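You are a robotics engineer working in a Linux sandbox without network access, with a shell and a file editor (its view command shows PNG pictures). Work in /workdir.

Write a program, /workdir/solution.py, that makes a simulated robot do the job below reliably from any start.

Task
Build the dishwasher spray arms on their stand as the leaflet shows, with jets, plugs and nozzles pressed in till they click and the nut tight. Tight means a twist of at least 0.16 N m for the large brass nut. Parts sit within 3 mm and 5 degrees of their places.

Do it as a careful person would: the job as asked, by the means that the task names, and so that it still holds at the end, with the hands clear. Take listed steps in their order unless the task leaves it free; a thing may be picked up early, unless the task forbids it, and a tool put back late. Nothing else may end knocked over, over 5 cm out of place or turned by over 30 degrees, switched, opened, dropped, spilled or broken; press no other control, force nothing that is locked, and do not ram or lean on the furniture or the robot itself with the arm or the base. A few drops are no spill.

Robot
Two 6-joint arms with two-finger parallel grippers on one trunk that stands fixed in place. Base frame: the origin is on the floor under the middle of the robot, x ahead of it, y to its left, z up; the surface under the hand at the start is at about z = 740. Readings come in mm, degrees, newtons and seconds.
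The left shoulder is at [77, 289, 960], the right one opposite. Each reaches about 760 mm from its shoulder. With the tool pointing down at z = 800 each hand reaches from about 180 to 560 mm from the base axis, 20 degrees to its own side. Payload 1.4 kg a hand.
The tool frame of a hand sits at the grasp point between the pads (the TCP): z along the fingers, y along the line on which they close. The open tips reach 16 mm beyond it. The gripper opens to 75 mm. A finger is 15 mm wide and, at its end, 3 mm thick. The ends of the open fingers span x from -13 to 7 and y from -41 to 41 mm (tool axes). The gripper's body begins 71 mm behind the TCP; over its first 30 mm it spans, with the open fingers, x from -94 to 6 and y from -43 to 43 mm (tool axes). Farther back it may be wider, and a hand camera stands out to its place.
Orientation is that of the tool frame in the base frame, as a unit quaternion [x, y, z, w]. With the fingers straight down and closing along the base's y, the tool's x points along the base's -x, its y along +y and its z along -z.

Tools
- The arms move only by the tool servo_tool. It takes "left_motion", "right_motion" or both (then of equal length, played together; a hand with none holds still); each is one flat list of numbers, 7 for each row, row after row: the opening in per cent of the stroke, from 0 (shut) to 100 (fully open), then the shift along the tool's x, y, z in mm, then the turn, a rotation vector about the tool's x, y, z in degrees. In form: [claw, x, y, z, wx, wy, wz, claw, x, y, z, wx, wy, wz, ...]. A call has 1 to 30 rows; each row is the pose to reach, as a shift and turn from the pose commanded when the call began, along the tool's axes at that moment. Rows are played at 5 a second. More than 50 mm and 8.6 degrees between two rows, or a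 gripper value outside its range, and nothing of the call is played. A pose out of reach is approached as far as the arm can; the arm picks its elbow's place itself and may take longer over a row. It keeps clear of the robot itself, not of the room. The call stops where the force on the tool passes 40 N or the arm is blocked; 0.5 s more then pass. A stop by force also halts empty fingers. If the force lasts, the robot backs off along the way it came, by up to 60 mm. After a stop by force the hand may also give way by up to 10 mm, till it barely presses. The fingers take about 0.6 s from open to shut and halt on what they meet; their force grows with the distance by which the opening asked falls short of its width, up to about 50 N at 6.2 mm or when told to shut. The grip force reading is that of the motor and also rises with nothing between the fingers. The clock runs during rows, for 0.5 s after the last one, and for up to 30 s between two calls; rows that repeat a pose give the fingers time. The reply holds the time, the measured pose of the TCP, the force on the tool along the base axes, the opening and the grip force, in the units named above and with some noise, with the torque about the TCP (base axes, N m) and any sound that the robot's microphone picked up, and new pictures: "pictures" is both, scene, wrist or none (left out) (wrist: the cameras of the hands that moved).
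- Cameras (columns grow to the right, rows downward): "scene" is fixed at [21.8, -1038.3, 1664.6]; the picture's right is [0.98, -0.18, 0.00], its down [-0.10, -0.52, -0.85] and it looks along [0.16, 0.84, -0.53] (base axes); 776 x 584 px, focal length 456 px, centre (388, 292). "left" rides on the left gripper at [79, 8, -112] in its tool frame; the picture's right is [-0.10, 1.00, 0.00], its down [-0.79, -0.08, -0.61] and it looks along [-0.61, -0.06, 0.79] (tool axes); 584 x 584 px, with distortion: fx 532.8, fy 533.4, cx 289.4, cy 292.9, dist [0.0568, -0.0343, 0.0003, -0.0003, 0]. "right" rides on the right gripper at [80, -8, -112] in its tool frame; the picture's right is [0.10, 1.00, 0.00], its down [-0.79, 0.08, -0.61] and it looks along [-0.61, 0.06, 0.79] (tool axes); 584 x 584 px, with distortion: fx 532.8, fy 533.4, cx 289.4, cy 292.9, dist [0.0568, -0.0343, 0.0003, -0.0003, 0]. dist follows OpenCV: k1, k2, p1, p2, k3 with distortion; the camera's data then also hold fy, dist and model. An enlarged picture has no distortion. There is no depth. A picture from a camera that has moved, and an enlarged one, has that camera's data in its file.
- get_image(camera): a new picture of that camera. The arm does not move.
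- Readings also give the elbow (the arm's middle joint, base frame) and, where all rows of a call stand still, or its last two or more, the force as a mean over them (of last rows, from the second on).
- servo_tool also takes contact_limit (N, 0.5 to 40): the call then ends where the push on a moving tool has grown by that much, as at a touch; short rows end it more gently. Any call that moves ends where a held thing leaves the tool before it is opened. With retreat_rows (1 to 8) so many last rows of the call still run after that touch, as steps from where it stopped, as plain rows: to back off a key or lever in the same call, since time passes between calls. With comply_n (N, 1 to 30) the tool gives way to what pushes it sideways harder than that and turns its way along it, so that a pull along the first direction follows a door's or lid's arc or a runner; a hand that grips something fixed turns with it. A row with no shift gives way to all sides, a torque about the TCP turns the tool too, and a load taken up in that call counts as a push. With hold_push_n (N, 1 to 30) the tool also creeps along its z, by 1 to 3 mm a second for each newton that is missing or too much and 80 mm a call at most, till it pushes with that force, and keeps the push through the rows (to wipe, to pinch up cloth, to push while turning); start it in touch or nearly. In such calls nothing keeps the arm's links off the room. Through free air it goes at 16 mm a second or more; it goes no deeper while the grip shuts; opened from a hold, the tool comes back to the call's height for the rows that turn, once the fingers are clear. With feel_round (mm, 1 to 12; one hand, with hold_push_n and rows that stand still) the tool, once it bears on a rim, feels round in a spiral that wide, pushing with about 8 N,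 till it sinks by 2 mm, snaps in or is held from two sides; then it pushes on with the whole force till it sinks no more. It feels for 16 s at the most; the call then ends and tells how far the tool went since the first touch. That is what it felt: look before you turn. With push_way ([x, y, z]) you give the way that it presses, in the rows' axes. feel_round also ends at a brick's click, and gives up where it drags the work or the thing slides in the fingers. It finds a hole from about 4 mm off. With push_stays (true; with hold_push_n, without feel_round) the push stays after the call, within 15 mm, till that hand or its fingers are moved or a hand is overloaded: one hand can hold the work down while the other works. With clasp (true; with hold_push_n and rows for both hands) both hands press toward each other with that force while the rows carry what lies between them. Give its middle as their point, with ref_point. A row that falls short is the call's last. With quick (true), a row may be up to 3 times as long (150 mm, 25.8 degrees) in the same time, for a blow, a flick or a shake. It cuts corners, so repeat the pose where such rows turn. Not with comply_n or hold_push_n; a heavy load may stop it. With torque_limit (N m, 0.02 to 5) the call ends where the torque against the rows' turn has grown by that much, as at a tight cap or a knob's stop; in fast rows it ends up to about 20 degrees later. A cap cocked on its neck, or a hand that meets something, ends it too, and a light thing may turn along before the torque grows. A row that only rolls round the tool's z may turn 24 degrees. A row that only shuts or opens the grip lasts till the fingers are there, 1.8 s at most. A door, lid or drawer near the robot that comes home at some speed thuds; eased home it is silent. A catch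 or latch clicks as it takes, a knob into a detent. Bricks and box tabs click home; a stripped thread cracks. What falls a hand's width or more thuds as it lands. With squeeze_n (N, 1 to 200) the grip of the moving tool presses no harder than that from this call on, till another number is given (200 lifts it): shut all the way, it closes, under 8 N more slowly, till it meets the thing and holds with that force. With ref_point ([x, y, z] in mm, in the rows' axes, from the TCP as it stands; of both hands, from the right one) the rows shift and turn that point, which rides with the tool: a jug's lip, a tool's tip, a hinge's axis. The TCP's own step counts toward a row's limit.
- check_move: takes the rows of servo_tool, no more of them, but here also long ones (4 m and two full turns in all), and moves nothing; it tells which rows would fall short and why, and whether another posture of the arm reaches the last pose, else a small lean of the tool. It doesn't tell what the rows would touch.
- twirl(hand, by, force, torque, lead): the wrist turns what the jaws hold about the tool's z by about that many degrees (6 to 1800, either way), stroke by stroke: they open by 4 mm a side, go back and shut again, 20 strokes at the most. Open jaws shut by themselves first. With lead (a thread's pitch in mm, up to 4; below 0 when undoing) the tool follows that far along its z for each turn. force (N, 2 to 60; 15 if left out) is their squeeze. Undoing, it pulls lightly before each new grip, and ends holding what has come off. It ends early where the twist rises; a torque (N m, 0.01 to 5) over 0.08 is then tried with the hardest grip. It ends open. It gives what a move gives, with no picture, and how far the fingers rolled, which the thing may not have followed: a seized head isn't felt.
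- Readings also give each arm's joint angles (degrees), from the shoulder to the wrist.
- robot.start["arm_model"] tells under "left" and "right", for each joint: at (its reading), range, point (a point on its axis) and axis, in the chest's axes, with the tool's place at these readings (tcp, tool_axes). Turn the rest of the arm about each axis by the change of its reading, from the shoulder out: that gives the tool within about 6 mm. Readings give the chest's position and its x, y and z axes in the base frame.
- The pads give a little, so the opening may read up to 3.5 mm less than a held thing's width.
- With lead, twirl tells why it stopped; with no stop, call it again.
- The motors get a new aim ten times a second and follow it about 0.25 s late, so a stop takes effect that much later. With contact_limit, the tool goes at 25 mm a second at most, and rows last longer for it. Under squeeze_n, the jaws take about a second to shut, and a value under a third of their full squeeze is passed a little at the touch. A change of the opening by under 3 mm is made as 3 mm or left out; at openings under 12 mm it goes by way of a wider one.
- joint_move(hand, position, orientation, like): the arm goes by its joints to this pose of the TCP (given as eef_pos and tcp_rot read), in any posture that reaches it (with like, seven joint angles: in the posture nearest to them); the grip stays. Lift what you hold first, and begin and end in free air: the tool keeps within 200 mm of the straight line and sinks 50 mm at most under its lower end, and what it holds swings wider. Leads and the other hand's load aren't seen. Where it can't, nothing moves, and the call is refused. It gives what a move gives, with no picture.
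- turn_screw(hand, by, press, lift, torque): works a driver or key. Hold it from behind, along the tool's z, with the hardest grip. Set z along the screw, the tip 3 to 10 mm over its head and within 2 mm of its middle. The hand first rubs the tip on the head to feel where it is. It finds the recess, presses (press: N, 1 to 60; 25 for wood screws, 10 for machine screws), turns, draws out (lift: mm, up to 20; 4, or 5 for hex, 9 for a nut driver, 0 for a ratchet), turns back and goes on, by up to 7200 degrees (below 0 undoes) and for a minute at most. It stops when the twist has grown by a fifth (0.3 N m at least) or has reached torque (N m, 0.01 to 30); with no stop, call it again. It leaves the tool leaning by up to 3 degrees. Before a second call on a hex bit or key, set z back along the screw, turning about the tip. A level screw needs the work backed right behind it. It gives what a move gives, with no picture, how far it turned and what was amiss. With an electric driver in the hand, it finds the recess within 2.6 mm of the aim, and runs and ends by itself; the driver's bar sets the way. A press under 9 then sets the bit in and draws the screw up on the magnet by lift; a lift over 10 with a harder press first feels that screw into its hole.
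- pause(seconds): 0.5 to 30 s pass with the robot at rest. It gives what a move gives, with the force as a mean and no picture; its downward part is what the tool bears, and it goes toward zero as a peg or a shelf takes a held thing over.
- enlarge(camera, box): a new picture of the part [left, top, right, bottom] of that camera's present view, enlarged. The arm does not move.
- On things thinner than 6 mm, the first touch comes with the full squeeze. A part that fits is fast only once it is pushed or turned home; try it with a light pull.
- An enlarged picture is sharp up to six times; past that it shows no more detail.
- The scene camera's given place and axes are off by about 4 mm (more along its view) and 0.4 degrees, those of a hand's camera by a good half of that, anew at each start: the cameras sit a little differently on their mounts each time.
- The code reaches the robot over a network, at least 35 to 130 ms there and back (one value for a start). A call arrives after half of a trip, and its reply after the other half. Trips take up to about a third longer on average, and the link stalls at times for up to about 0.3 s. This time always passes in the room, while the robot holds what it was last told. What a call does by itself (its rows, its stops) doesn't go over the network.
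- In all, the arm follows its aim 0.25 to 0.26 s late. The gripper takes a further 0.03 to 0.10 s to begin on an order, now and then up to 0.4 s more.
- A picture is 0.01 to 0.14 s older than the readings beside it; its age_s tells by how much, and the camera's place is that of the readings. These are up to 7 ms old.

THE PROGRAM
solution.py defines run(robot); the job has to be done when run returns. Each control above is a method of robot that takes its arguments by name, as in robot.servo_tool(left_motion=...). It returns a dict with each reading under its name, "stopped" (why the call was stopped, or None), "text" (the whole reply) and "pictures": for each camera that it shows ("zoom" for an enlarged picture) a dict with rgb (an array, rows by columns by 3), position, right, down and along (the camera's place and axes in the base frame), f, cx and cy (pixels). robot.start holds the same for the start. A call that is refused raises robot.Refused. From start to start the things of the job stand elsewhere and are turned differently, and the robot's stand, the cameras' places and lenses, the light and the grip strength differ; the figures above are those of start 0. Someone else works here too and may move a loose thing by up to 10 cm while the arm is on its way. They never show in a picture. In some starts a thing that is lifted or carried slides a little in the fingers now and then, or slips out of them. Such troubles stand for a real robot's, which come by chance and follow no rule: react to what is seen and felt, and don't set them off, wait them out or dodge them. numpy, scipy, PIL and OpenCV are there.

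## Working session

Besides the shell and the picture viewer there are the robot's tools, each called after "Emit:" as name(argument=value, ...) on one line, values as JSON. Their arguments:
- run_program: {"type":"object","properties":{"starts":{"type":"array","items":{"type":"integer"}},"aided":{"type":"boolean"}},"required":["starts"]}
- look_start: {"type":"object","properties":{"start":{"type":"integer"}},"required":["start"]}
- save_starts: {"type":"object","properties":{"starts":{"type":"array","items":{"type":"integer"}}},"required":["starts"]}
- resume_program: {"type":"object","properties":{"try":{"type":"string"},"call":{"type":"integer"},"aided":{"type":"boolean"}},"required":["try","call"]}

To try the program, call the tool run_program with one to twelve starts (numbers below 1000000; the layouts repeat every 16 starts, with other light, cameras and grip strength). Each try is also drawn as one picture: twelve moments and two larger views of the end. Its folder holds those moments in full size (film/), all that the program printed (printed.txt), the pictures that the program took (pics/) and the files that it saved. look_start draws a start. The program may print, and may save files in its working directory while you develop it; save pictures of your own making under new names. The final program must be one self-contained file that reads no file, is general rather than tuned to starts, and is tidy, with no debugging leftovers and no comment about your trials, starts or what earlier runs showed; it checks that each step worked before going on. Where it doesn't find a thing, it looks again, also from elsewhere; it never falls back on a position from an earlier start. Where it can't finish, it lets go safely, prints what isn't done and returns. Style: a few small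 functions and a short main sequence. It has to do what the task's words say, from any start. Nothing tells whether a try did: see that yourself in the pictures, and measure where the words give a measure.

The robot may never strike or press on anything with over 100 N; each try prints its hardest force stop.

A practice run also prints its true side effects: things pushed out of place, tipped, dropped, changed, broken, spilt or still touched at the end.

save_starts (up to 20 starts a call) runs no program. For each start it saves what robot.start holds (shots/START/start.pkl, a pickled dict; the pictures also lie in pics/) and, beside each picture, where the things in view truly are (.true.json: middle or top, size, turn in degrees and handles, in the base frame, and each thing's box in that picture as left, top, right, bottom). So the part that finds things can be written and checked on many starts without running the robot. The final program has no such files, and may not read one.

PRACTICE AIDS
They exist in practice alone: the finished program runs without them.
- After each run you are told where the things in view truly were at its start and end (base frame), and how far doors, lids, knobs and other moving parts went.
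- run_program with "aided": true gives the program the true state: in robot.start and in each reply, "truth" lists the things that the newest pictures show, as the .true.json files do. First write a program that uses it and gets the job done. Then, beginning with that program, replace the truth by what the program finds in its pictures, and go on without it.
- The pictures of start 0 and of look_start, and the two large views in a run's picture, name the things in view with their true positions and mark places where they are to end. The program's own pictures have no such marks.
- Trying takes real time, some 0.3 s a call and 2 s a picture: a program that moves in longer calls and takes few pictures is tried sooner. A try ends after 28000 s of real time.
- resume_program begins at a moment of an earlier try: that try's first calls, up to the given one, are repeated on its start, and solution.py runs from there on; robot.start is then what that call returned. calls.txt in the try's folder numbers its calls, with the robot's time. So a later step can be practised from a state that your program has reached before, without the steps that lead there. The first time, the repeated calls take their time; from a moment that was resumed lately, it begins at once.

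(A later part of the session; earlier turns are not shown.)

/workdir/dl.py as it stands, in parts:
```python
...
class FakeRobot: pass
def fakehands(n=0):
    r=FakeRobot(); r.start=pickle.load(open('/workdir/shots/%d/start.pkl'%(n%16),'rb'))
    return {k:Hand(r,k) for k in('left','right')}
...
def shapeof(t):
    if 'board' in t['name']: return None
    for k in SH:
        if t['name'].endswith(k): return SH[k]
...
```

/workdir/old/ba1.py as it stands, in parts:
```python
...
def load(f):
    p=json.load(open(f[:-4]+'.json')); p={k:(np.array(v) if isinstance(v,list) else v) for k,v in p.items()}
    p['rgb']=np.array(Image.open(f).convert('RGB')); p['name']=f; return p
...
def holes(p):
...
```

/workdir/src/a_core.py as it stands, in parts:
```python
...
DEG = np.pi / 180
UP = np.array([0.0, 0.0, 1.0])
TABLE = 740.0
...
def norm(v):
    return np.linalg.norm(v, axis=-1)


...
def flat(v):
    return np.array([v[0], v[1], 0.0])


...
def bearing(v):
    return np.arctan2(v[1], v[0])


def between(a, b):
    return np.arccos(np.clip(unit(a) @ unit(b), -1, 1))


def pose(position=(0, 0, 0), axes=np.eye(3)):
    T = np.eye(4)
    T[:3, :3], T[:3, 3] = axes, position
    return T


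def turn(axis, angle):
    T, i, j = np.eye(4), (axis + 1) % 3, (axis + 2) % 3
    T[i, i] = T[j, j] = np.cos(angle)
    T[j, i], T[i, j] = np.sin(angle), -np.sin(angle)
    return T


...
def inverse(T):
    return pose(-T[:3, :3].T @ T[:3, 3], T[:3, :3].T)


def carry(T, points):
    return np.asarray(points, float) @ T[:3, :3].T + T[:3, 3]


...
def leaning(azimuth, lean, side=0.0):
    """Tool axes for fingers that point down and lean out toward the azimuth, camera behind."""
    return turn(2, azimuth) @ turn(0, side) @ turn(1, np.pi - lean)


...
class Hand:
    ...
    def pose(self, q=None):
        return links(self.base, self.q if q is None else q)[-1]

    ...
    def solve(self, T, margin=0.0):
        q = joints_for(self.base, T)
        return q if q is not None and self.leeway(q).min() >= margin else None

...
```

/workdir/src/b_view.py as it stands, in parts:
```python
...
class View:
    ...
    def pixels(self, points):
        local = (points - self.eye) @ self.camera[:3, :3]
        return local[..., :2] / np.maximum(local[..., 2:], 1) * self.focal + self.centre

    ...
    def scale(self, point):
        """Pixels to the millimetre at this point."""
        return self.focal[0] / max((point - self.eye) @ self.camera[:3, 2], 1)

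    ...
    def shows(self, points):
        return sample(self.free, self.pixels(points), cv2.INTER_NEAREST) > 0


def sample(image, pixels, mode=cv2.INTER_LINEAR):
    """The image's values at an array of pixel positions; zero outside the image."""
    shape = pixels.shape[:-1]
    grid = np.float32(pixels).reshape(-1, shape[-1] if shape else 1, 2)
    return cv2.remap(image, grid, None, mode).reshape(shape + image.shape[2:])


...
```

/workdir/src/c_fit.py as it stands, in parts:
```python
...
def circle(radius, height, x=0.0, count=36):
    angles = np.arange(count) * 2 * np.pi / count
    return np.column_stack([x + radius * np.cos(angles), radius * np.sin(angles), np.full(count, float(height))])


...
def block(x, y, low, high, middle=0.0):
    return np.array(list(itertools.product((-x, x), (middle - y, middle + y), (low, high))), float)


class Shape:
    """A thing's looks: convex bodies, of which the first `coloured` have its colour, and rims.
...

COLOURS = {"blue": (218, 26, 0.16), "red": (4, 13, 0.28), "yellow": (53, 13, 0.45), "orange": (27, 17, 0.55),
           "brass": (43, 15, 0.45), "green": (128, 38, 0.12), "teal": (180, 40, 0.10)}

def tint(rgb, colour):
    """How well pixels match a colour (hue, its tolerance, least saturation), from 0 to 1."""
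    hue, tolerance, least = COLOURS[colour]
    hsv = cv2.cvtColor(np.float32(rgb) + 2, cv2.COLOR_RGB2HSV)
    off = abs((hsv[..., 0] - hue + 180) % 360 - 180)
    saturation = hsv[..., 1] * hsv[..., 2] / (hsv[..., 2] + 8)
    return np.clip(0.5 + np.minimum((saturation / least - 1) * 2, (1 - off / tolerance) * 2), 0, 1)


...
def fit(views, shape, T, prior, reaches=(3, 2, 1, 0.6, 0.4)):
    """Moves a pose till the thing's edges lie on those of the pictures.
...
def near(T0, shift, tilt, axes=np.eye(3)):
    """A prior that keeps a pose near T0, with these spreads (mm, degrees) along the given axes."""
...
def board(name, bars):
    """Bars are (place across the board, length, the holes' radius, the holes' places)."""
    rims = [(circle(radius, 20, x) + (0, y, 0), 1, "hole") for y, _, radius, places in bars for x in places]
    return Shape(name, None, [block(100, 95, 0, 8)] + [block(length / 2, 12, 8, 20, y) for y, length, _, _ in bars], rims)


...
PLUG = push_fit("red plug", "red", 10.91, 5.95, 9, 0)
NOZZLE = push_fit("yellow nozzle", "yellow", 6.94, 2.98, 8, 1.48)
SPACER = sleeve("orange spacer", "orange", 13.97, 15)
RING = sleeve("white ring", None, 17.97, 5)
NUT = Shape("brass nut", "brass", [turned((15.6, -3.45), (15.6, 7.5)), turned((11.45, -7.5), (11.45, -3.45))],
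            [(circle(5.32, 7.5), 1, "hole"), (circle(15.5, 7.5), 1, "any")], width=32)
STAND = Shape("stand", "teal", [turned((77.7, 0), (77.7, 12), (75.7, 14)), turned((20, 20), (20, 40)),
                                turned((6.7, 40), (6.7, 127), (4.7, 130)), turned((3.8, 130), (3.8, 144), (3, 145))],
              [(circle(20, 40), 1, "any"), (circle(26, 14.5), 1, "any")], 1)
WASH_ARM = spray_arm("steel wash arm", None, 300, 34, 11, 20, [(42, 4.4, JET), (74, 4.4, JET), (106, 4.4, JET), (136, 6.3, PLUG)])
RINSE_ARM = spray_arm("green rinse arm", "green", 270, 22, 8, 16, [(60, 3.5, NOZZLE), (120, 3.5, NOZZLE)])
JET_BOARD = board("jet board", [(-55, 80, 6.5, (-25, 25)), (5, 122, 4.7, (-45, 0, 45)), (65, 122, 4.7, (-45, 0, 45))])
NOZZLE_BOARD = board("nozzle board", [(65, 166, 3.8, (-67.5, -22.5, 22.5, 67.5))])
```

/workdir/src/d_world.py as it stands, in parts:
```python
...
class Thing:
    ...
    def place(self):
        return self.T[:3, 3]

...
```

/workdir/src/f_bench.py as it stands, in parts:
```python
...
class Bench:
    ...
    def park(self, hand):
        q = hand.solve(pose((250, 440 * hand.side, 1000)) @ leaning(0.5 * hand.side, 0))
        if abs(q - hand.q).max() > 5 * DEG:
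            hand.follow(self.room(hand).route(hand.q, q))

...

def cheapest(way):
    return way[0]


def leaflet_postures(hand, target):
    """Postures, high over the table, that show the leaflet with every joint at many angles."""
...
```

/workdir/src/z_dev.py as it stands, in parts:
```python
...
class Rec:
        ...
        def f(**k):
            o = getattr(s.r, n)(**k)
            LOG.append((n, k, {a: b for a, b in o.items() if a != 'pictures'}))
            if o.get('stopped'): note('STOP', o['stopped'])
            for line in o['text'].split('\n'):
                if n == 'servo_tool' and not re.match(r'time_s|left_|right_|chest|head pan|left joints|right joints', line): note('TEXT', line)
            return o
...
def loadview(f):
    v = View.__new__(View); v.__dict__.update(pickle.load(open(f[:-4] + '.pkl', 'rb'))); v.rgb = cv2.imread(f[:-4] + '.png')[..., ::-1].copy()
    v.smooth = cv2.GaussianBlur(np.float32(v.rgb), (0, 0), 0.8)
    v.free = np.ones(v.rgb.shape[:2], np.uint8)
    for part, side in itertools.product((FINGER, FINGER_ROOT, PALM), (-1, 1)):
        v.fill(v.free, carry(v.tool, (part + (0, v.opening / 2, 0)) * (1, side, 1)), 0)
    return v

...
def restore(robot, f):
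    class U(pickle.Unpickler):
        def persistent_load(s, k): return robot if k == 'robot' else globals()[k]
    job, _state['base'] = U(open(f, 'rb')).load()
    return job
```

Emit:
run_program(starts=[17,18,19,20,21,22,23,24,25,26,27,28], aided=true)

```text
start 17: the program ran to its end; ended at 160 s after 80 calls; force stops 0; side effects: none; picture: runs/034_start17/film.png
truly, at the start (base frame, mm): spray arm stand middle [594.0, 60.0, 812.0], turned -97.0 degrees; white bearing ring middle [518.0, -261.0, 753.0], turned -9.0 degrees; steel wash arm middle [443.0, -1.0, 765.0], turned -97.0 degrees; orange spacer middle [459.0, -322.0, 763.0], turned 72.0 degrees; green rinse arm middle [381.0, 7.0, 762.0], turned -97.0 degrees; white bearing ring middle [378.0, -243.0, 745.0], turned 173.0 degrees; blue wash jet middle [648.0, 173.0, 748.0], turned 134.0 degrees; blue wash jet middle [409.0, 291.0, 748.0], turned 121.0 degrees; blue wash jet middle [416.0, 231.0, 748.0], turned -90.0 degrees; red end plug middle [663.0, 267.0, 750.0], turned -77.0 degrees; yellow rinse nozzle middle [412.0, -419.0, 747.0], turned 120.0 degrees; yellow rinse nozzle middle [647.0, -288.0, 747.0], turned 55.0 degrees; yellow rinse nozzle middle [513.0, -355.0, 755.0], turned -167.0 degrees; yellow rinse nozzle middle [472.0, -442.0, 747.0], turned -75.0 degrees; large brass nut middle [565.0, -448.0, 747.0], turned -77.0 degrees; arm rest board middle [413.0, 3.0, 747.0], turned -97.0 degrees
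truly, at the end (base frame, mm): spray arm stand middle [594.0, 60.0, 812.0], turned -97.0 degrees; white bearing ring middle [518.0, -261.0, 753.0], turned -9.0 degrees; steel wash arm middle [443.0, -1.0, 765.0], turned -97.0 degrees; orange spacer middle [459.0, -322.0, 763.0], turned 72.0 degrees; green rinse arm middle [381.0, 7.0, 762.0], turned -97.0 degrees; white bearing ring middle [378.0, -243.0, 745.0], turned 173.0 degrees; blue wash jet middle [558.0, 352.0, 756.0], turned -51.0 degrees; blue wash jet middle [612.0, 371.0, 756.0], turned -157.0 degrees; blue wash jet middle [648.0, 173.0, 748.0], turned 134.0 degrees; blue wash jet middle [409.0, 291.0, 748.0], turned 121.0 degrees; blue wash jet middle [452.0, 356.0, 756.0], turned -33.0 degrees; blue wash jet middle [416.0, 231.0, 748.0], turned -90.0 degrees; red end plug middle [663.0, 267.0, 750.0], turned -77.0 degrees; red end plug middle [518.0, 377.0, 758.0], turned 45.0 degrees; yellow rinse nozzle middle [412.0, -419.0, 747.0], turned 120.0 degrees; yellow rinse nozzle middle [647.0, -288.0, 747.0], turned 55.0 degrees

start 18: the program ran to its end; ended at 160 s after 80 calls; force stops 0; side effects: none; picture: runs/034_start18/film.png
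truly, at the start (base frame, mm): spray arm stand middle [590.0, -3.0, 812.0], turned -66.0 degrees; white bearing ring middle [524.0, -176.0, 753.0], turned -70.0 degrees; steel wash arm middle [443.0, 25.0, 765.0], turned -92.0 degrees; orange spacer middle [520.0, -244.0, 763.0], turned -179.0 degrees; green rinse arm middle [354.0, 37.0, 756.0], turned 87.0 degrees; white bearing ring middle [366.0, -206.0, 745.0], turned -31.0 degrees; blue wash jet middle [520.0, 380.0, 756.0], turned 21.0 degrees; blue wash jet middle [545.0, 425.0, 756.0], turned -7.0 degrees; blue wash jet middle [457.0, 245.0, 756.0], turned -38.0 degrees; blue wash jet middle [379.0, 316.0, 748.0], turned -125.0 degrees; blue wash jet middle [621.0, 329.0, 748.0], turned -16.0 degrees; blue wash jet middle [445.0, 389.0, 756.0], turned -23.0 degrees; red end plug middle [614.0, 265.0, 750.0], turned -73.0 degrees; red end plug middle [405.0, 382.0, 758.0], turned -2.0 degrees; yellow rinse nozzle middle [553.0, -364.0, 750.0], turned -101.0 degrees; yellow rinse nozzle middle [605.0, -257.0, 755.0], turned -60.0 degrees
truly, at the end (base frame, mm): spray arm stand middle [590.0, -3.0, 812.0], turned -66.0 degrees; white bearing ring middle [524.0, -176.0, 753.0], turned -70.0 degrees; steel wash arm middle [443.0, 25.0, 765.0], turned -92.0 degrees; orange spacer middle [520.0, -244.0, 763.0], turned -179.0 degrees; green rinse arm middle [354.0, 37.0, 756.0], turned 87.0 degrees; white bearing ring middle [366.0, -206.0, 745.0], turned -31.0 degrees; blue wash jet middle [520.0, 380.0, 756.0], turned 21.0 degrees; blue wash jet middle [545.0, 425.0, 756.0], turned -7.0 degrees; blue wash jet middle [457.0, 245.0, 756.0], turned -38.0 degrees; blue wash jet middle [379.0, 316.0, 748.0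], turned -125.0 degrees; blue wash jet middle [621.0, 329.0, 748.0], turned -16.0 degrees; blue wash jet middle [445.0, 389.0, 756.0], turned -23.0 degrees; red end plug middle [614.0, 265.0, 750.0], turned -73.0 degrees; red end plug middle [405.0, 382.0, 758.0], turned -2.0 degrees; yellow rinse nozzle middle [612.0, -401.0, 747.0], turned -47.0 degrees; yellow rinse nozzle middle [553.0, -364.0, 750.0], turned -101.0 degrees

start 19: the program ran to its end; ended at 161 s after 80 calls; force stops 0; side effects: none; picture: runs/034_start19/film.png
truly, at the start (base frame, mm): spray arm stand middle [590.0, 118.0, 812.0], turned -79.0 degrees; steel wash arm middle [448.0, 128.0, 765.0], turned -93.0 degrees; orange spacer middle [451.0, -286.0, 753.0], turned 12.0 degrees; green rinse arm middle [385.0, 131.0, 762.0], turned -93.0 degrees; blue wash jet middle [501.0, 514.0, 756.0], turned 135.0 degrees; blue wash jet middle [416.0, 486.0, 748.0], turned 75.0 degrees; blue wash jet middle [567.0, 562.0, 748.0], turned -7.0 degrees; blue wash jet middle [494.0, 381.0, 756.0], turned 135.0 degrees; blue wash jet middle [392.0, 411.0, 748.0], turned -72.0 degrees; red end plug middle [460.0, 455.0, 761.0], turned -90.0 degrees; red end plug middle [565.0, 344.0, 759.0], turned 170.0 degrees; yellow rinse nozzle middle [372.0, -201.0, 747.0], turned -109.0 degrees; yellow rinse nozzle middle [631.0, -160.0, 747.0], turned 44.0 degrees; yellow rinse nozzle middle [384.0, -168.0, 747.0], turned -132.0 degrees; large brass nut middle [506.0, -191.0, 755.0], turned -146.0 degrees; rinse nozzle board middle [517.0, -153.0, 750.0], turned -89.0 degrees
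truly, at the end (base frame, mm): spray arm stand middle [590.0, 118.0, 812.0], turned -79.0 degrees; white bearing ring middle [518.0, -59.0, 753.0], turned 151.0 degrees; steel wash arm middle [448.0, 128.0, 765.0], turned -93.0 degrees; orange spacer middle [451.0, -286.0, 753.0], turned 12.0 degrees; green rinse arm middle [385.0, 131.0, 762.0], turned -93.0 degrees; white bearing ring middle [372.0, -110.0, 745.0], turned -27.0 degrees; blue wash jet middle [513.0, 342.0, 756.0], turned 111.0 degrees; blue wash jet middle [494.0, 381.0, 756.0], turned 135.0 degrees; red end plug middle [460.0, 455.0, 761.0], turned -90.0 degrees; red end plug middle [565.0, 344.0, 759.0], turned 170.0 degrees; yellow rinse nozzle middle [631.0, -160.0, 747.0], turned 44.0 degrees; large brass nut middle [506.0, -191.0, 755.0], turned -146.0 degrees; rinse nozzle board middle [517.0, -153.0, 750.0], turned -89.0 degrees; wash jet board middle [520.0, 430.0, 750.0], turned -90.0 degrees; wine red napkin middle [793.0, -156.0, 757.0], its own corners [[750.0, -50.0, 741.0], [883.0, -103.0, 749.0], [835.0, -270.0, 741.0], [681.0, -215.0, 741.0]], 38% lying open; arm rest board middle [418.0, 130.0, 747.0], turned -93.0 degrees
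truly, parts that move: brown carton back wall turns from 90 (shut) to 0 (open) degrees: 178 at the start, 178 to 178 on the way, 178 at the end; brown carton back bottom flap turns from 90 (shut) to 0 (open) degrees: 0 at the start, 0 to 0 on the way, 0 at the end

start 20: the program ran to its end; ended at 162 s after 80 calls; force stops 0; side effects: none; picture: runs/034_start20/film.png
truly, at the start (base frame, mm): spray arm stand middle [526.0, -27.0, 812.0], turned 171.0 degrees; white bearing ring middle [397.0, -292.0, 753.0], turned 12.0 degrees; steel wash arm middle [386.0, -49.0, 765.0], turned -94.0 degrees; orange spacer middle [320.0, -266.0, 755.0], turned -1.0 degrees; green rinse arm middle [322.0, -67.0, 762.0], turned -98.0 degrees; white bearing ring middle [511.0, -441.0, 752.0], turned -8.0 degrees; blue wash jet middle [492.0, 207.0, 756.0], turned 162.0 degrees; blue wash jet middle [382.0, 301.0, 756.0], turned -147.0 degrees; blue wash jet middle [555.0, 323.0, 756.0], turned -145.0 degrees; blue wash jet middle [423.0, 306.0, 756.0], turned -141.0 degrees; blue wash jet middle [633.0, 282.0, 748.0], turned 45.0 degrees; blue wash jet middle [540.0, 147.0, 756.0], turned -115.0 degrees; red end plug middle [356.0, 144.0, 750.0], turned 84.0 degrees; red end plug middle [393.0, 172.0, 758.0], turned 176.0 degrees; yellow rinse nozzle middle [475.0, -397.0, 755.0], turned 121.0 degrees; yellow rinse nozzle middle [438.0, -352.0, 755.0], turned 73.0 degrees
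truly, at the end (base frame, mm): spray arm stand middle [526.0, -27.0, 812.0], turned 171.0 degrees; white bearing ring middle [397.0, -292.0, 753.0], turned 12.0 degrees; steel wash arm middle [386.0, -49.0, 765.0], turned -94.0 degrees; orange spacer middle [320.0, -266.0, 755.0], turned -1.0 degrees; green rinse arm middle [322.0, -67.0, 762.0], turned -98.0 degrees; white bearing ring middle [511.0, -441.0, 752.0], turned -8.0 degrees; blue wash jet middle [492.0, 207.0, 756.0], turned 162.0 degrees; blue wash jet middle [382.0, 301.0, 756.0], turned -147.0 degrees; blue wash jet middle [555.0, 323.0, 756.0], turned -145.0 degrees; blue wash jet middle [423.0, 306.0, 756.0], turned -141.0 degrees; blue wash jet middle [633.0, 282.0, 748.0], turned 45.0 degrees; blue wash jet middle [540.0, 147.0, 756.0], turned -115.0 degrees; red end plug middle [356.0, 144.0, 750.0], turned 84.0 degrees; red end plug middle [393.0, 172.0, 758.0], turned 176.0 degrees; yellow rinse nozzle middle [475.0, -397.0, 755.0], turned 121.0 degrees; yellow rinse nozzle middle [438.0, -352.0, 755.0], turned 73.0 degrees

start 21: the program ran to its end; ended at 168 s after 80 calls; force stops 0; side effects: none; picture: runs/034_start21/film.png
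truly, at the start (base frame, mm): spray arm stand middle [490.0, 1.0, 812.0], turned -71.0 degrees; white bearing ring middle [340.0, -219.0, 753.0], turned 126.0 degrees; steel wash arm middle [338.0, -12.0, 765.0], turned -88.0 degrees; orange spacer middle [502.0, -427.0, 755.0], turned -15.0 degrees; green rinse arm middle [275.0, -14.0, 762.0], turned -88.0 degrees; white bearing ring middle [524.0, -331.0, 753.0], turned 110.0 degrees; blue wash jet middle [295.0, 339.0, 748.0], turned 81.0 degrees; blue wash jet middle [497.0, 365.0, 756.0], turned -54.0 degrees; blue wash jet middle [453.0, 241.0, 756.0], turned 169.0 degrees; blue wash jet middle [347.0, 232.0, 756.0], turned -92.0 degrees; blue wash jet middle [345.0, 416.0, 748.0], turned 85.0 degrees; blue wash jet middle [379.0, 371.0, 756.0], turned 38.0 degrees; red end plug middle [426.0, 428.0, 750.0], turned 131.0 degrees; yellow rinse nozzle middle [362.0, -293.0, 755.0], turned 51.0 degrees; yellow rinse nozzle middle [398.0, -331.0, 755.0], turned -63.0 degrees; yellow rinse nozzle middle [540.0, -275.0, 747.0], turned -70.0 degrees
truly, at the end (base frame, mm): spray arm stand middle [490.0, 1.0, 812.0], turned -71.0 degrees; white bearing ring middle [340.0, -219.0, 753.0], turned 126.0 degrees; steel wash arm middle [338.0, -12.0, 765.0], turned -88.0 degrees; orange spacer middle [502.0, -427.0, 755.0], turned -15.0 degrees; green rinse arm middle [275.0, -14.0, 762.0], turned -88.0 degrees; white bearing ring middle [524.0, -331.0, 753.0], turned 110.0 degrees; blue wash jet middle [295.0, 339.0, 748.0], turned 81.0 degrees; blue wash jet middle [497.0, 365.0, 756.0], turned -54.0 degrees; blue wash jet middle [453.0, 241.0, 756.0], turned 169.0 degrees; blue wash jet middle [347.0, 232.0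, 756.0], turned -92.0 degrees; blue wash jet middle [345.0, 416.0, 748.0], turned 85.0 degrees; blue wash jet middle [379.0, 371.0, 756.0], turned 38.0 degrees; red end plug middle [513.0, 285.0, 758.0], turned -147.0 degrees; red end plug middle [426.0, 428.0, 750.0], turned 131.0 degrees; yellow rinse nozzle middle [362.0, -293.0, 755.0], turned 51.0 degrees; yellow rinse nozzle middle [398.0, -331.0, 755.0], turned -63.0 degrees

start 22: the program ran to its end; ended at 159 s after 80 calls; force stops 0; side effects: none; picture: runs/034_start22/film.png
truly, at the start (base frame, mm): spray arm stand middle [456.0, 159.0, 812.0], turned -91.0 degrees; white bearing ring middle [277.0, -279.0, 745.0], turned 45.0 degrees; steel wash arm middle [338.0, 140.0, 765.0], turned -90.0 degrees; orange spacer middle [268.0, -64.0, 755.0], turned 169.0 degrees; green rinse arm middle [275.0, 140.0, 762.0], turned -90.0 degrees; white bearing ring middle [364.0, -132.0, 753.0], turned -76.0 degrees; blue wash jet middle [358.0, 347.0, 756.0], turned -1.0 degrees; blue wash jet middle [376.0, 454.0, 756.0], turned 9.0 degrees; blue wash jet middle [409.0, 342.0, 756.0], turned -10.0 degrees; blue wash jet middle [324.0, 512.0, 756.0], turned 1.0 degrees; blue wash jet middle [269.0, 398.0, 748.0], turned 39.0 degrees; blue wash jet middle [521.0, 417.0, 750.0], turned 14.0 degrees; red end plug middle [491.0, 518.0, 758.0], turned -20.0 degrees; red end plug middle [510.0, 375.0, 758.0], turned -52.0 degrees; yellow rinse nozzle middle [537.0, -231.0, 747.0], turned 117.0 degrees; yellow rinse nozzle middle [537.0, -179.0, 747.0], turned -165.0 degrees
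truly, at the end (base frame, mm): spray arm stand middle [456.0, 159.0, 812.0], turned -91.0 degrees; white bearing ring middle [277.0, -279.0, 745.0], turned 45.0 degrees; steel wash arm middle [338.0, 140.0, 765.0], turned -90.0 degrees; orange spacer middle [268.0, -64.0, 755.0], turned 169.0 degrees; green rinse arm middle [275.0, 140.0, 762.0], turned -90.0 degrees; white bearing ring middle [364.0, -132.0, 753.0], turned -76.0 degrees; blue wash jet middle [358.0, 347.0, 756.0], turned -1.0 degrees; blue wash jet middle [376.0, 454.0, 756.0], turned 9.0 degrees; blue wash jet middle [409.0, 342.0, 756.0], turned -10.0 degrees; blue wash jet middle [324.0, 512.0, 756.0], turned 1.0 degrees; blue wash jet middle [269.0, 398.0, 748.0], turned 39.0 degrees; blue wash jet middle [521.0, 417.0, 750.0], turned 14.0 degrees; red end plug middle [491.0, 518.0, 758.0], turned -20.0 degrees; red end plug middle [510.0, 375.0, 758.0], turned -52.0 degrees; yellow rinse nozzle middle [537.0, -231.0, 747.0], turned 117.0 degrees; yellow rinse nozzle middle [537.0, -179.0, 747.0], turned -165.0 degrees

start 23: the program ran to its end; ended at 158 s after 80 calls; force stops 0; side effects: none; picture: runs/034_start23/film.png
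truly, at the start (base frame, mm): spray arm stand middle [484.0, -54.0, 812.0], turned -163.0 degrees; white bearing ring middle [495.0, -423.0, 745.0], turned 110.0 degrees; steel wash arm middle [338.0, -10.0, 765.0], turned -90.0 degrees; orange spacer middle [268.0, -318.0, 755.0], turned -150.0 degrees; green rinse arm middle [275.0, -10.0, 762.0], turned -90.0 degrees; white bearing ring middle [367.0, -217.0, 753.0], turned 29.0 degrees; blue wash jet middle [297.0, 287.0, 750.0], turned 179.0 degrees; blue wash jet middle [384.0, 201.0, 756.0], turned 168.0 degrees; blue wash jet middle [584.0, 408.0, 748.0], turned -163.0 degrees; blue wash jet middle [439.0, 194.0, 756.0], turned -175.0 degrees; blue wash jet middle [440.0, 336.0, 756.0], turned -13.0 degrees; blue wash jet middle [378.0, 331.0, 756.0], turned 162.0 degrees; red end plug middle [334.0, 211.0, 758.0], turned -162.0 degrees; red end plug middle [548.0, 239.0, 750.0], turned -26.0 degrees; yellow rinse nozzle middle [288.0, -242.0, 747.0], turned -120.0 degrees; yellow rinse nozzle middle [392.0, -451.0, 747.0], turned 144.0 degrees
truly, at the end (base frame, mm): spray arm stand middle [484.0, -54.0, 812.0], turned -163.0 degrees; white bearing ring middle [495.0, -423.0, 745.0], turned 110.0 degrees; steel wash arm middle [338.0, -10.0, 765.0], turned -90.0 degrees; orange spacer middle [268.0, -318.0, 755.0], turned -150.0 degrees; green rinse arm middle [275.0, -10.0, 762.0], turned -90.0 degrees; white bearing ring middle [367.0, -217.0, 753.0], turned 29.0 degrees; blue wash jet middle [297.0, 287.0, 750.0], turned 179.0 degrees; blue wash jet middle [384.0, 201.0, 756.0], turned 168.0 degrees; blue wash jet middle [584.0, 408.0, 748.0], turned -163.0 degrees; blue wash jet middle [439.0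, 194.0, 756.0], turned -175.0 degrees; blue wash jet middle [440.0, 336.0, 756.0], turned -13.0 degrees; blue wash jet middle [378.0, 331.0, 756.0], turned 162.0 degrees; red end plug middle [334.0, 211.0, 758.0], turned -162.0 degrees; red end plug middle [548.0, 239.0, 750.0], turned -26.0 degrees; yellow rinse nozzle middle [288.0, -242.0, 747.0], turned -120.0 degrees; yellow rinse nozzle middle [392.0, -451.0, 747.0], turned 144.0 degrees

start 24: the program ran to its end; ended at 164 s after 80 calls; force stops 0; side effects: none; picture: runs/034_start24/film.png
truly, at the start (base frame, mm): spray arm stand middle [657.0, 105.0, 812.0], turned 7.0 degrees; white bearing ring middle [414.0, -171.0, 745.0], turned 74.0 degrees; steel wash arm middle [486.0, 49.0, 765.0], turned -95.0 degrees; orange spacer middle [431.0, -284.0, 755.0], turned -159.0 degrees; green rinse arm middle [424.0, 55.0, 762.0], turned -95.0 degrees; white bearing ring middle [592.0, -305.0, 753.0], turned -103.0 degrees; blue wash jet middle [459.0, 375.0, 748.0], turned -121.0 degrees; blue wash jet middle [513.0, 411.0, 756.0], turned -21.0 degrees; blue wash jet middle [450.0, 310.0, 750.0], turned -162.0 degrees; blue wash jet middle [683.0, 379.0, 748.0], turned -7.0 degrees; blue wash jet middle [544.0, 296.0, 756.0], turned -91.0 degrees; red end plug middle [479.0, 261.0, 758.0], turned -36.0 degrees; red end plug middle [577.0, 257.0, 758.0], turned 90.0 degrees; yellow rinse nozzle middle [527.0, -371.0, 747.0], turned -146.0 degrees; yellow rinse nozzle middle [481.0, -367.0, 747.0], turned -136.0 degrees; yellow rinse nozzle middle [437.0, -233.0, 747.0], turned -43.0 degrees
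truly, at the end (base frame, mm): spray arm stand middle [657.0, 105.0, 812.0], turned 7.0 degrees; white bearing ring middle [414.0, -171.0, 745.0], turned 74.0 degrees; steel wash arm middle [486.0, 49.0, 765.0], turned -95.0 degrees; orange spacer middle [431.0, -284.0, 755.0], turned -159.0 degrees; green rinse arm middle [424.0, 55.0, 762.0], turned -95.0 degrees; white bearing ring middle [592.0, -305.0, 753.0], turned -103.0 degrees; blue wash jet middle [627.0, 404.0, 756.0], turned -152.0 degrees; blue wash jet middle [450.0, 310.0, 750.0], turned -162.0 degrees; blue wash jet middle [683.0, 379.0, 748.0], turned -7.0 degrees; blue wash jet middle [544.0, 296.0, 756.0], turned -91.0 degrees; red end plug middle [479.0, 261.0, 758.0], turned -36.0 degrees; red end plug middle [577.0, 257.0, 758.0], turned 90.0 degrees; yellow rinse nozzle middle [527.0, -371.0, 747.0], turned -146.0 degrees; yellow rinse nozzle middle [481.0, -367.0, 747.0], turned -136.0 degrees; yellow rinse nozzle middle [437.0, -233.0, 747.0], turned -43.0 degrees; yellow rinse nozzle middle [620.0, -204.0, 755.0], turned -117.0 degrees
truly, parts that move: brown carton back bottom flap turns from 90 (shut) to 0 (open) degrees: 0 at the start, 0 to 0 on the way, 0 at the end

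start 25: the program ran to its end; ended at 90 s after 42 calls; force stops 0; side effects: none; picture: runs/034_start25/film.png
truly, at the start (base frame, mm): spray arm stand middle [527.0, -66.0, 812.0], turned -86.0 degrees; white bearing ring middle [428.0, -466.0, 749.0], turned -16.0 degrees; steel wash arm middle [386.0, -63.0, 765.0], turned -85.0 degrees; orange spacer middle [502.0, -481.0, 755.0], turned -64.0 degrees; green rinse arm middle [313.0, -26.0, 762.0], turned -87.0 degrees; white bearing ring middle [324.0, -316.0, 745.0], turned -153.0 degrees; blue wash jet middle [440.0, 284.0, 756.0], turned -114.0 degrees; blue wash jet middle [527.0, 213.0, 756.0], turned -31.0 degrees; blue wash jet middle [511.0, 161.0, 756.0], turned -9.0 degrees; blue wash jet middle [480.0, 326.0, 756.0], turned -86.0 degrees; blue wash jet middle [481.0, 142.0, 756.0], turned -1.0 degrees; blue wash jet middle [399.0, 339.0, 748.0], turned 121.0 degrees; red end plug middle [571.0, 303.0, 758.0], turned -11.0 degrees; red end plug middle [385.0, 206.0, 750.0], turned -144.0 degrees; yellow rinse nozzle middle [433.0, -339.0, 755.0], turned -14.0 degrees; yellow rinse nozzle middle [500.0, -437.0, 755.0], turned 112.0 degrees
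truly, at the end (base frame, mm): spray arm stand middle [527.0, -66.0, 812.0], turned -86.0 degrees; white bearing ring middle [428.0, -466.0, 749.0], turned -16.0 degrees; steel wash arm middle [386.0, -63.0, 765.0], turned -85.0 degrees; orange spacer middle [502.0, -481.0, 755.0], turned -64.0 degrees; green rinse arm middle [313.0, -26.0, 762.0], turned -87.0 degrees; white bearing ring middle [324.0, -316.0, 745.0], turned -153.0 degrees; blue wash jet middle [440.0, 284.0, 756.0], turned -114.0 degrees; blue wash jet middle [527.0, 213.0, 756.0], turned -31.0 degrees; blue wash jet middle [511.0, 161.0, 756.0], turned -9.0 degrees; blue wash jet middle [480.0, 326.0, 756.0], turned -86.0 degrees; blue wash jet middle [481.0, 142.0, 756.0], turned -1.0 degrees; blue wash jet middle [399.0, 339.0, 748.0], turned 121.0 degrees; red end plug middle [571.0, 303.0, 758.0], turned -11.0 degrees; red end plug middle [385.0, 206.0, 750.0], turned -144.0 degrees; yellow rinse nozzle middle [433.0, -339.0, 755.0], turned -14.0 degrees; yellow rinse nozzle middle [500.0, -437.0, 755.0], turned 112.0 degrees

start 26: the program ran to its end; ended at 161 s after 80 calls; force stops 0; side effects: none; picture: runs/034_start26/film.png
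truly, at the start (base frame, mm): spray arm stand middle [531.0, 53.0, 812.0], turned -77.0 degrees; white bearing ring middle [517.0, -326.0, 745.0], turned 110.0 degrees; steel wash arm middle [386.0, 82.0, 765.0], turned -84.0 degrees; orange spacer middle [327.0, -223.0, 755.0], turned -102.0 degrees; green rinse arm middle [324.0, 75.0, 762.0], turned -84.0 degrees; white bearing ring middle [357.0, -323.0, 745.0], turned -37.0 degrees; blue wash jet middle [411.0, 459.0, 756.0], turned 174.0 degrees; blue wash jet middle [361.0, 473.0, 748.0], turned -76.0 degrees; blue wash jet middle [492.0, 372.0, 756.0], turned 152.0 degrees; blue wash jet middle [549.0, 412.0, 756.0], turned -84.0 degrees; blue wash jet middle [511.0, 452.0, 756.0], turned -127.0 degrees; red end plug middle [427.0, 378.0, 758.0], turned 85.0 degrees; red end plug middle [392.0, 299.0, 758.0], turned -133.0 degrees; yellow rinse nozzle middle [383.0, -196.0, 755.0], turned -89.0 degrees; yellow rinse nozzle middle [581.0, -290.0, 747.0], turned 56.0 degrees; wash jet board middle [457.0, 370.0, 750.0], turned -96.0 degrees
truly, at the end (base frame, mm): spray arm stand middle [531.0, 53.0, 812.0], turned -77.0 degrees; white bearing ring middle [517.0, -326.0, 745.0], turned 110.0 degrees; steel wash arm middle [386.0, 82.0, 765.0], turned -84.0 degrees; orange spacer middle [327.0, -223.0, 755.0], turned -102.0 degrees; green rinse arm middle [324.0, 75.0, 762.0], turned -84.0 degrees; white bearing ring middle [357.0, -323.0, 745.0], turned -37.0 degrees; blue wash jet middle [492.0, 372.0, 756.0], turned 152.0 degrees; blue wash jet middle [549.0, 412.0, 756.0], turned -84.0 degrees; blue wash jet middle [476.0, 329.0, 756.0], turned -149.0 degrees; red end plug middle [392.0, 299.0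, 758.0], turned -133.0 degrees; yellow rinse nozzle middle [403.0, -136.0, 755.0], turned -69.0 degrees; yellow rinse nozzle middle [383.0, -196.0, 755.0], turned -89.0 degrees; yellow rinse nozzle middle [581.0, -290.0, 747.0], turned 56.0 degrees; yellow rinse nozzle middle [471.0, -144.0, 755.0], turned -125.0 degrees; large brass nut middle [623.0, -123.0, 747.0], turned 54.0 degrees; rinse nozzle board middle [470.0, -200.0, 750.0], turned -90.0 degrees
truly, parts that move: brown carton left bottom flap turns from 90 (shut) to 0 (open) degrees: 0 at the start, 0 to 0 on the way, 0 at the end

start 27: the program ran to its end; ended at 163 s after 80 calls; force stops 0; side effects: none; picture: runs/034_start27/film.png
truly, at the start (base frame, mm): spray arm stand middle [474.0, -70.0, 812.0], turned -97.0 degrees; white bearing ring middle [268.0, -350.0, 745.0], turned -128.0 degrees; steel wash arm middle [338.0, -60.0, 765.0], turned -90.0 degrees; orange spacer middle [431.0, -347.0, 763.0], turned -111.0 degrees; green rinse arm middle [254.0, -31.0, 759.0], turned -95.0 degrees; white bearing ring middle [269.0, -458.0, 745.0], turned -169.0 degrees; blue wash jet middle [440.0, 370.0, 748.0], turned -79.0 degrees; blue wash jet middle [504.0, 243.0, 756.0], turned -158.0 degrees; blue wash jet middle [504.0, 195.0, 756.0], turned -158.0 degrees; blue wash jet middle [333.0, 319.0, 756.0], turned -76.0 degrees; blue wash jet middle [439.0, 283.0, 756.0], turned -160.0 degrees; red end plug middle [500.0, 306.0, 758.0], turned 96.0 degrees; red end plug middle [555.0, 161.0, 750.0], turned -133.0 degrees; yellow rinse nozzle middle [511.0, -408.0, 755.0], turned 41.0 degrees; yellow rinse nozzle middle [429.0, -499.0, 747.0], turned 34.0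 degrees; yellow rinse nozzle middle [467.0, -470.0, 747.0], turned 28.0 degrees
truly, at the end (base frame, mm): spray arm stand middle [474.0, -70.0, 812.0], turned -97.0 degrees; white bearing ring middle [268.0, -350.0, 745.0], turned -128.0 degrees; steel wash arm middle [338.0, -60.0, 765.0], turned -90.0 degrees; orange spacer middle [431.0, -347.0, 763.0], turned -111.0 degrees; green rinse arm middle [254.0, -31.0, 759.0], turned -95.0 degrees; white bearing ring middle [269.0, -458.0, 745.0], turned -169.0 degrees; blue wash jet middle [504.0, 243.0, 756.0], turned -158.0 degrees; blue wash jet middle [504.0, 195.0, 756.0], turned -158.0 degrees; blue wash jet middle [439.0, 283.0, 756.0], turned -160.0 degrees; red end plug middle [500.0, 306.0, 758.0], turned 96.0 degrees; red end plug middle [555.0, 161.0, 750.0], turned -133.0 degrees; yellow rinse nozzle middle [511.0, -408.0, 755.0], turned 41.0 degrees; yellow rinse nozzle middle [429.0, -499.0, 747.0], turned 34.0 degrees; yellow rinse nozzle middle [467.0, -470.0, 747.0], turned 28.0 degrees; yellow rinse nozzle middle [428.0, -479.0, 747.0], turned 93.0 degrees; large brass nut middle [514.0, -306.0, 755.0], turned 60.0 degrees

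start 28: the program ran to its end; ended at 168 s after 80 calls; force stops 0; side effects: none; picture: runs/034_start28/film.png
truly, at the start (base frame, mm): spray arm stand middle [528.0, -74.0, 812.0], turned -21.0 degrees; white bearing ring middle [496.0, -222.0, 753.0], turned -156.0 degrees; steel wash arm middle [391.0, -29.0, 765.0], turned -90.0 degrees; orange spacer middle [595.0, -244.0, 753.0], turned -85.0 degrees; green rinse arm middle [328.0, -29.0, 762.0], turned -90.0 degrees; white bearing ring middle [321.0, -337.0, 745.0], turned -147.0 degrees; blue wash jet middle [329.0, 255.0, 748.0], turned -28.0 degrees; blue wash jet middle [590.0, 228.0, 748.0], turned -72.0 degrees; blue wash jet middle [452.0, 280.0, 756.0], turned -79.0 degrees; blue wash jet middle [407.0, 197.0, 756.0], turned 33.0 degrees; blue wash jet middle [466.0, 351.0, 756.0], turned -51.0 degrees; red end plug middle [564.0, 416.0, 750.0], turned 84.0 degrees; red end plug middle [480.0, 194.0, 758.0], turned 19.0 degrees; yellow rinse nozzle middle [344.0, -288.0, 747.0], turned -80.0 degrees; yellow rinse nozzle middle [459.0, -424.0, 747.0], turned -84.0 degrees; yellow rinse nozzle middle [377.0, -433.0, 747.0], turned 154.0 degrees
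truly, at the end (base frame, mm): spray arm stand middle [528.0, -74.0, 812.0], turned -21.0 degrees; white bearing ring middle [496.0, -222.0, 753.0], turned -156.0 degrees; steel wash arm middle [391.0, -29.0, 765.0], turned -90.0 degrees; orange spacer middle [595.0, -244.0, 753.0], turned -85.0 degrees; green rinse arm middle [328.0, -29.0, 762.0], turned -90.0 degrees; white bearing ring middle [321.0, -337.0, 745.0], turned -147.0 degrees; blue wash jet middle [590.0, 228.0, 748.0], turned -72.0 degrees; blue wash jet middle [452.0, 280.0, 756.0], turned -79.0 degrees; blue wash jet middle [407.0, 197.0, 756.0], turned 33.0 degrees; blue wash jet middle [466.0, 351.0, 756.0], turned -51.0 degrees; red end plug middle [564.0, 416.0, 750.0], turned 84.0 degrees; red end plug middle [480.0, 194.0, 758.0], turned 19.0 degrees; yellow rinse nozzle middle [344.0, -288.0, 747.0], turned -80.0 degrees; yellow rinse nozzle middle [459.0, -424.0, 747.0], turned -84.0 degrees; yellow rinse nozzle middle [377.0, -433.0, 747.0], turned 154.0 degrees; yellow rinse nozzle middle [334.0, -241.0, 747.0], turned -139.0 degrees
truly, parts that move: brown carton back bottom flap turns from 90 (shut) to 0 (open) degrees: 0 at the start, 0 to 0 on the way, 0 at the end
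```

```bash
cd /workdir; for d in runs/034*; do echo $d $(ls $d/views | wc -l) $(tail -n 2 $d/notes.txt | cut -c1-100 | grep -v array); done
```

```text
runs/034_start17 48 [55 267s] CHECKPOINT swept call 55
runs/034_start18 48 [55 280s] CHECKPOINT swept call 55
runs/034_start19 48 [55 243s] CHECKPOINT swept call 55
runs/034_start20 48 [55 266s] CHECKPOINT swept call 55
runs/034_start21 48 [55 300s] CHECKPOINT swept call 55
runs/034_start22 48 [55 292s] CHECKPOINT swept call 55
runs/034_start23 48 [55 250s] CHECKPOINT swept call 55
runs/034_start24 48 [55 286s] CHECKPOINT swept call 55
runs/034_start25 12 TypeError: unsupported operand type(s) for -: 'NoneType' and 'float'
runs/034_start26 48 [55 243s] CHECKPOINT swept call 55
runs/034_start27 48 [55 243s] CHECKPOINT swept call 55
runs/034_start28 48 [55 307s] CHECKPOINT swept call 55
```

```bash
cd /workdir; cat >> dl.py <<'E'
def loadsweep(s):
    d='/workdir/runs/034_start%d'%s
    r=FakeRobot(); b=restore(r,d+'/cp_swept.pkl'); V=[loadview(f) for f in sorted(glob.glob(d+'/views/*.png'))]
    for v in V: v.hand=b.hands[v.name=='right']
    return b,V,pickle.load(open(d+'/things.pkl','rb'))
SW=[17,18,19,20,21,22,23,24,26,27,28]
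E
cat > t.py <<'E'
from dl import *
import collections
st=collections.defaultdict(list)
for s in SW:
    b,V,tr_=loadsweep(s); print(s,len(tr_),{t['name'] for t in tr_ if not shapeof(t)}-{'spray arm stand','steel wash arm','green rinse arm','arm rest board','wash jet board','rinse nozzle board'},'leaf',b.leaflet.place.round())
    for v in V:
        hsv=cv2.cvtColor(v.smooth+2,cv2.COLOR_RGB2HSV)
        for t in tr_:
            sh=shapeof(t)
            if sh in (None,RING): continue
            c=np.array(t['centre']); px=v.pixels(c)
            if not (v.shows(c[None])[0] and px.min()>25 and px.max()<560): continue
            m=np.zeros((584,584),np.uint8); cv2.circle(m,tuple(px.astype(int)),int(v.scale(c)*(sh.radius+10)),1,-1)
            p=hsv[m>0]; sat=p[:,1]*p[:,2]/(p[:,2]+8); g=sat>0.4
            if g.sum()>5: st[sh.name].append((np.median((p[g,0]+60)%360-60),np.median(sat[g]),g.sum()/v.scale(c)**2))
            else: st[sh.name].append((np.nan,0,0))
for k,a in st.items(): print(k,len(a),np.nanpercentile(a,[0,2,10,50,90,98,100],axis=0).T.round(2).tolist())
E
python t.py
```

```text
17 24 {'spray arm leaflet', 'wine red napkin'} leaf [773.  85. 857.]
18 22 set() leaf [779. 105. 846.]
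19 24 {'spray arm leaflet', 'wine red napkin'} leaf [777. 157. 851.]
20 16 set() leaf [735.  79. 860.]
21 19 set() leaf [699.  77. 891.]
22 16 set() leaf [640. 185. 863.]
23 17 set() leaf [690.  70. 861.]
24 24 {'spray arm leaflet', 'wine red napkin'} leaf [825. 111. 847.]
26 25 {'spray arm leaflet', 'highball glass', 'wine red napkin'} leaf [727. 114. 856.]
27 18 set() leaf [683.  64. 892.]
28 25 {'spray arm leaflet', 'highball glass', 'wine red napkin'} leaf [726.  63. 856.]
yellow nozzle 143 [[48.49, 50.73, 52.34, 55.54, 57.67, 58.47, 60.07], [0.46, 0.53, 0.58, 0.64, 0.7, 0.72, 0.74], [93.45, 129.97, 165.13, 212.63, 254.52, 320.66, 486.95]]
brass nut 30 [[21.95, 23.02, 32.08, 50.03, 54.78, 55.56, 55.62], [0.47, 0.47, 0.52, 0.65, 0.75, 0.76, 0.77], [24.35, 56.87, 191.82, 759.92, 905.44, 930.05, 933.21]]
orange spacer 41 [[18.86, 19.28, 20.58, 26.46, 40.86, 44.66, 46.1], [0.5, 0.5, 0.56, 0.7, 0.75, 0.77, 0.79], [307.97, 335.48, 459.91, 925.68, 1127.77, 1239.49, 1312.59]]
blue jet 240 [[28.13, 207.69, 210.67, 217.94, 222.6, 224.57, 229.48], [0.0, 0.42, 0.49, 0.56, 0.61, 0.62, 0.65], [0.0, 34.95, 121.36, 189.34, 230.03, 255.02, 265.14]]
red plug 82 [[3.52, 3.75, 4.53, 6.3, 9.48, 12.08, 12.61], [0.5, 0.55, 0.62, 0.68, 0.72, 0.73, 0.76], [117.67, 135.99, 184.91, 394.8, 496.16, 528.68, 555.34]]
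```

```bash
cd /workdir; python - <<'E'
s=open('src/c_fit.py').read()
a=s.index('COLOURS = {'); b=s.index('def tint')
s=s[:a]+'''COLOURS = {"blue": (218, 26, 0.2), "red": (4, 12, 0.3), "warm": (42, 26, 0.42), "green": (128, 36, 0.2), "teal": (185, 28, 0.12)}


'''+s[b:]
s=s.replace('"yellow", 6.94','"warm", 6.94').replace('"orange", 13.97','"warm", 13.97').replace('"brass nut", "brass"','"brass nut", "warm"')
s=s.replace('''    return Shape(name, None, [block(100, 95, 0, 8)] + [block(length / 2, 12, 8, 20, y) for y, length, _, _ in bars], rims)''','''    bodies = [block(100, 95, 0, 8)] + [block(length / 2, 12, 8, 20, y) for y, length, _, _ in bars]
    return Shape(name, None, bodies, rims + [(body[[1, 3, 7, 5]], 1, "any") for body in bodies])''')
open('src/c_fit.py','w').write(s)
E
cat > src/e_find.py <<'E'


# ---------------------------------------------------------------- finding things

GRID = np.dstack(np.meshgrid(np.arange(120, 800, 1.25), np.arange(-640, 700, 1.25), indexing="ij"))


def from_above(view, height):
    """A picture as it would look from straight above, on GRID at this height, and where it is valid."""
    pixels = view.pixels(np.dstack([GRID, np.full(GRID.shape[:2], height)]))
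    valid = cv2.erode(sample(view.free, pixels, cv2.INTER_NEAREST), np.ones((5, 5)))
    return sample(view.smooth, pixels), valid


def roundness(image, radii, dark):
    """For each spot, how clearly there are circles of these radii round it (dark inside, or either way)."""
    grey = np.log(image.mean(2) + 20)
    slope = cv2.Sobel(grey, cv2.CV_32F, 1, 0) + 1j * cv2.Sobel(grey, cv2.CV_32F, 0, 1)
    steps = np.arange(-17, 18) * 1.25
    offsets = steps + 1j * steps[:, None]
    band = sum(np.exp(-(abs(offsets) - radius) ** 2) / radius for radius in radii)
    power = 1 if dark else 2
    field = (slope / (abs(slope) + (0.5 if dark else 0.12))) ** power
    kernel = np.exp(1j * power * np.angle(offsets)) * band / band.sum()
    return sum(cv2.filter2D(np.float32(part(field)), -1, np.float32(part(kernel))) for part in (np.real, np.imag))


def matches(score, points, yaws):
    """Poses on the table at which a pattern of points gathers the most from a map of scores; best first."""
    score, found = cv2.GaussianBlur(score, (0, 0), 1.6)[::2, ::2], []
    padded = np.pad(score, 80)
    for yaw in yaws:
        shifts = np.rint(carry(turn(2, yaw), points)[:, :2] / 2.5).astype(int) + 80
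        total = sum(padded[i:i + score.shape[0], j:j + score.shape[1]] for i, j in shifts)
        found.append((-total.max() / len(points), pose(flat(GRID[::2, ::2].reshape(-1, 2)[total.argmax()])) @ turn(2, yaw)))
    best = []
    for total, T in sorted(found, key=cheapest):
        if all(norm((T - other)[:3, 3]) > 15 or T[:3, 0] @ other[:3, 0] < 0.9 for other in best) and total < 0.7 * min(f[0] for f in found):
            best.append(T)
    return best[:4]


def find_fixture(views, shape, height, allowed):
    """The pose of a large thing whose origin is at this height, by its colour or by its holes."""
    if shape.colour:
        points = circle(55, 14, count=12) if shape is STAND else np.array([(x, 0, 4) for x in np.r_[-130:-19:10, 20:131:10]])
    else:
        points = np.array([loop.mean(0) for loop, _, kind in shape.rims if kind == "hole" and norm(loop[0] - loop.mean(0)) < 8])
    total, count = 0, 0.5
    for view in views:
        image, valid = from_above(view, height + points[0, 2])
        score = tint(image, shape.colour) if shape.colour else np.maximum(roundness(image, (3.6, 4.7, 6), True) - 0.15, 0)
        total, count = total + score * valid, count + valid
    yaws = [0] if shape is STAND else np.arange(0, 180 if shape.holes else 360, 1.5) * DEG
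    fits = []
    for T in matches(np.float32(total / count * allowed), points, yaws):
        T = pose(UP * height) @ T
        best = sorted(views, key=lambda view: -view.shows(carry(T, points)).sum() * view.scale(T[:3, 3]))[:3]
        for roll in (0, 25, -25) if shape is RINSE_ARM else (0,):
            tilt = (20, 1, 3) if shape is RINSE_ARM else (0.1, 0.1, 3)
            start = T @ turn(0, roll * DEG)
            fits.append(fit(best, shape, start, near(start, (5, 5, 1.5 if shape.holes else 0.1), tilt, T[:3, :3]), (6, 4, 2.5, 1.5)))
    return max(fits, key=lambda found: found[1], default=(None, 0))


def cheapest(way):
    return way[0]
E
python - <<'E'
s=open('/workdir/src/f_bench.py').read()
s=s.replace('''def cheapest(way):
    return way[0]


''','')
s=s.replace('q = hand.solve(pose((250, 440 * hand.side, 1000)) @ leaning(0.5 * hand.side, 0))','q = np.array([45 * hand.side, -14, 32, 62, 0, 0]) * DEG')
open('/workdir/src/f_bench.py','w').write(s)
E
cat > t.py <<'E'
from dl import *
h=fakehands()['left']; print(h.solve(pose((250,440,1000))@leaning(.5,0))/DEG, h.pose(np.array([45,-14,32,62,0,0])*DEG)[:3,3])
NAMES={STAND:'stand',WASH_ARM:'wash arm',RINSE_ARM:'rinse arm',JET_BOARD:'jet board',NOZZLE_BOARD:'nozzle board'}
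res={}
for s in SW:
    b,V,tr_=loadsweep(s); t0=time.time()
    for W in (V[:12],V[12:]):
        L=carry(inverse(b.leaflet.T),np.dstack([GRID,np.full(GRID.shape[:2],TABLE)])); allowed=(L[...,2]<-10)*1.0; out=[]
        for sh,z in ((STAND,740),(WASH_ARM,765),(RINSE_ARM,762),(JET_BOARD,740),(NOZZLE_BOARD,740)):
            T,sc=find_fixture(W,sh,z,allowed); t=[t for t in tr_ if NAMES[sh] in t['name']]
            if T is None: out.append('NONE'); continue
            res[s,W is V[:12],sh.name]=T; res.setdefault((s,sh.name),T)
            Lc=abs(carry(inverse(T),np.dstack([GRID,np.full(GRID.shape[:2],z)]))); e=abs(sh.cloud).max(0); allowed=allowed*~((Lc[...,0]<e[0])&(Lc[...,1]<e[1]))
            out.append('%s %d r%d %.2f|'%((T[:2,3]-(t[0]['centre'][:2] if t else 0)).round().astype(int),(bearing(T[:3,0])/DEG-(t[0]['yaw'] if t else 0)+180)%360-180 if sh is not STAND else 0,between(T[:3,2],UP)/DEG,sc))
        print(s,*out,'%.0fs'%((time.time()-t0)))
pickle.dump(res,open('fix.pkl','wb'))
E
timeout 550 python t.py
```

```text
(no output)
```

```bash
cd /workdir; sed -i 's/^for s in SW:/for s in SW[:1]:/; s/for W in (V\[:12\],V\[12:\])/for W in (V[:12],)/' t.py; timeout 200 python -u -m cProfile -s tottime t.py | head -22 | cut -c1-170; top -bn1 | head -12 | tail -6
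```

```text
[35.17  1.73  8.3  79.97 -0.    6.52] [205.72 445.72 953.22]
17 [16 -2] 0 r0 0.13| [ 1 -2] 179 r0 0.47| [-11   0] 178 r0 0.00| [-3  0] 0 r0 0.45| [-4 -3] 0 r0 0.42| 26s
         999897 function calls (985186 primitive calls) in 27.784 seconds

   Ordered by: internal time

   ncalls  tottime  percall  cumtime  percall filename:lineno(function)
       72   10.920    0.152   10.920    0.152 {filter2D}
     6082    4.899    0.001    4.899    0.001 <string>:40(pixels)
     5642    1.385    0.000    1.385    0.000 {method 'reshape' of 'numpy.ndarray' objects}
     1917    1.340    0.001    1.340    0.001 {remap}
       67    0.862    0.013    0.864    0.013 _shape_base_impl.py:676(dstack)
    25226    0.813    0.000    0.813    0.000 {method 'reduce' of 'numpy.ufunc' objects}
       36    0.779    0.022   12.502    0.347 <string>:15(roundness)
      825    0.741    0.001   11.748    0.014 {built-in method builtins.sum}
       42    0.554    0.013    0.642    0.015 <string>:34(tint)
     6857    0.427    0.000    0.433    0.000 <string>:76(carry)
      105    0.389    0.004    1.203    0.011 <string>:43(edge_points)
     1917    0.275    0.000    1.626    0.001 <string>:64(sample)
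       24    0.267    0.011    0.267    0.011 {imread}
        5    0.263    0.053   24.933    4.987 <string>:43(find_fixture)
      112    0.193    0.002    0.193    0.002 {method 'copy' of 'numpy.ndarray' objects}
  PID USER      PR  NI    VIRT    RES    SHR S  %CPU  %MEM     TIME+ COMMAND
    1 root      10 -10   62312  11732   9304 S   0.0   0.3   1:21.93 process_a+
    2 root      20   0       0      0      0 S   0.0   0.0   0:00.01 kthreadd
    3 root      20   0       0      0      0 S   0.0   0.0   0:00.00 pool_work+
    4 root       0 -20       0      0      0 I   0.0   0.0   0:00.00 kworker/R+
    5 root       0 -20       0      0      0 I   0.0   0.0   0:00.00 kworker/R+
```

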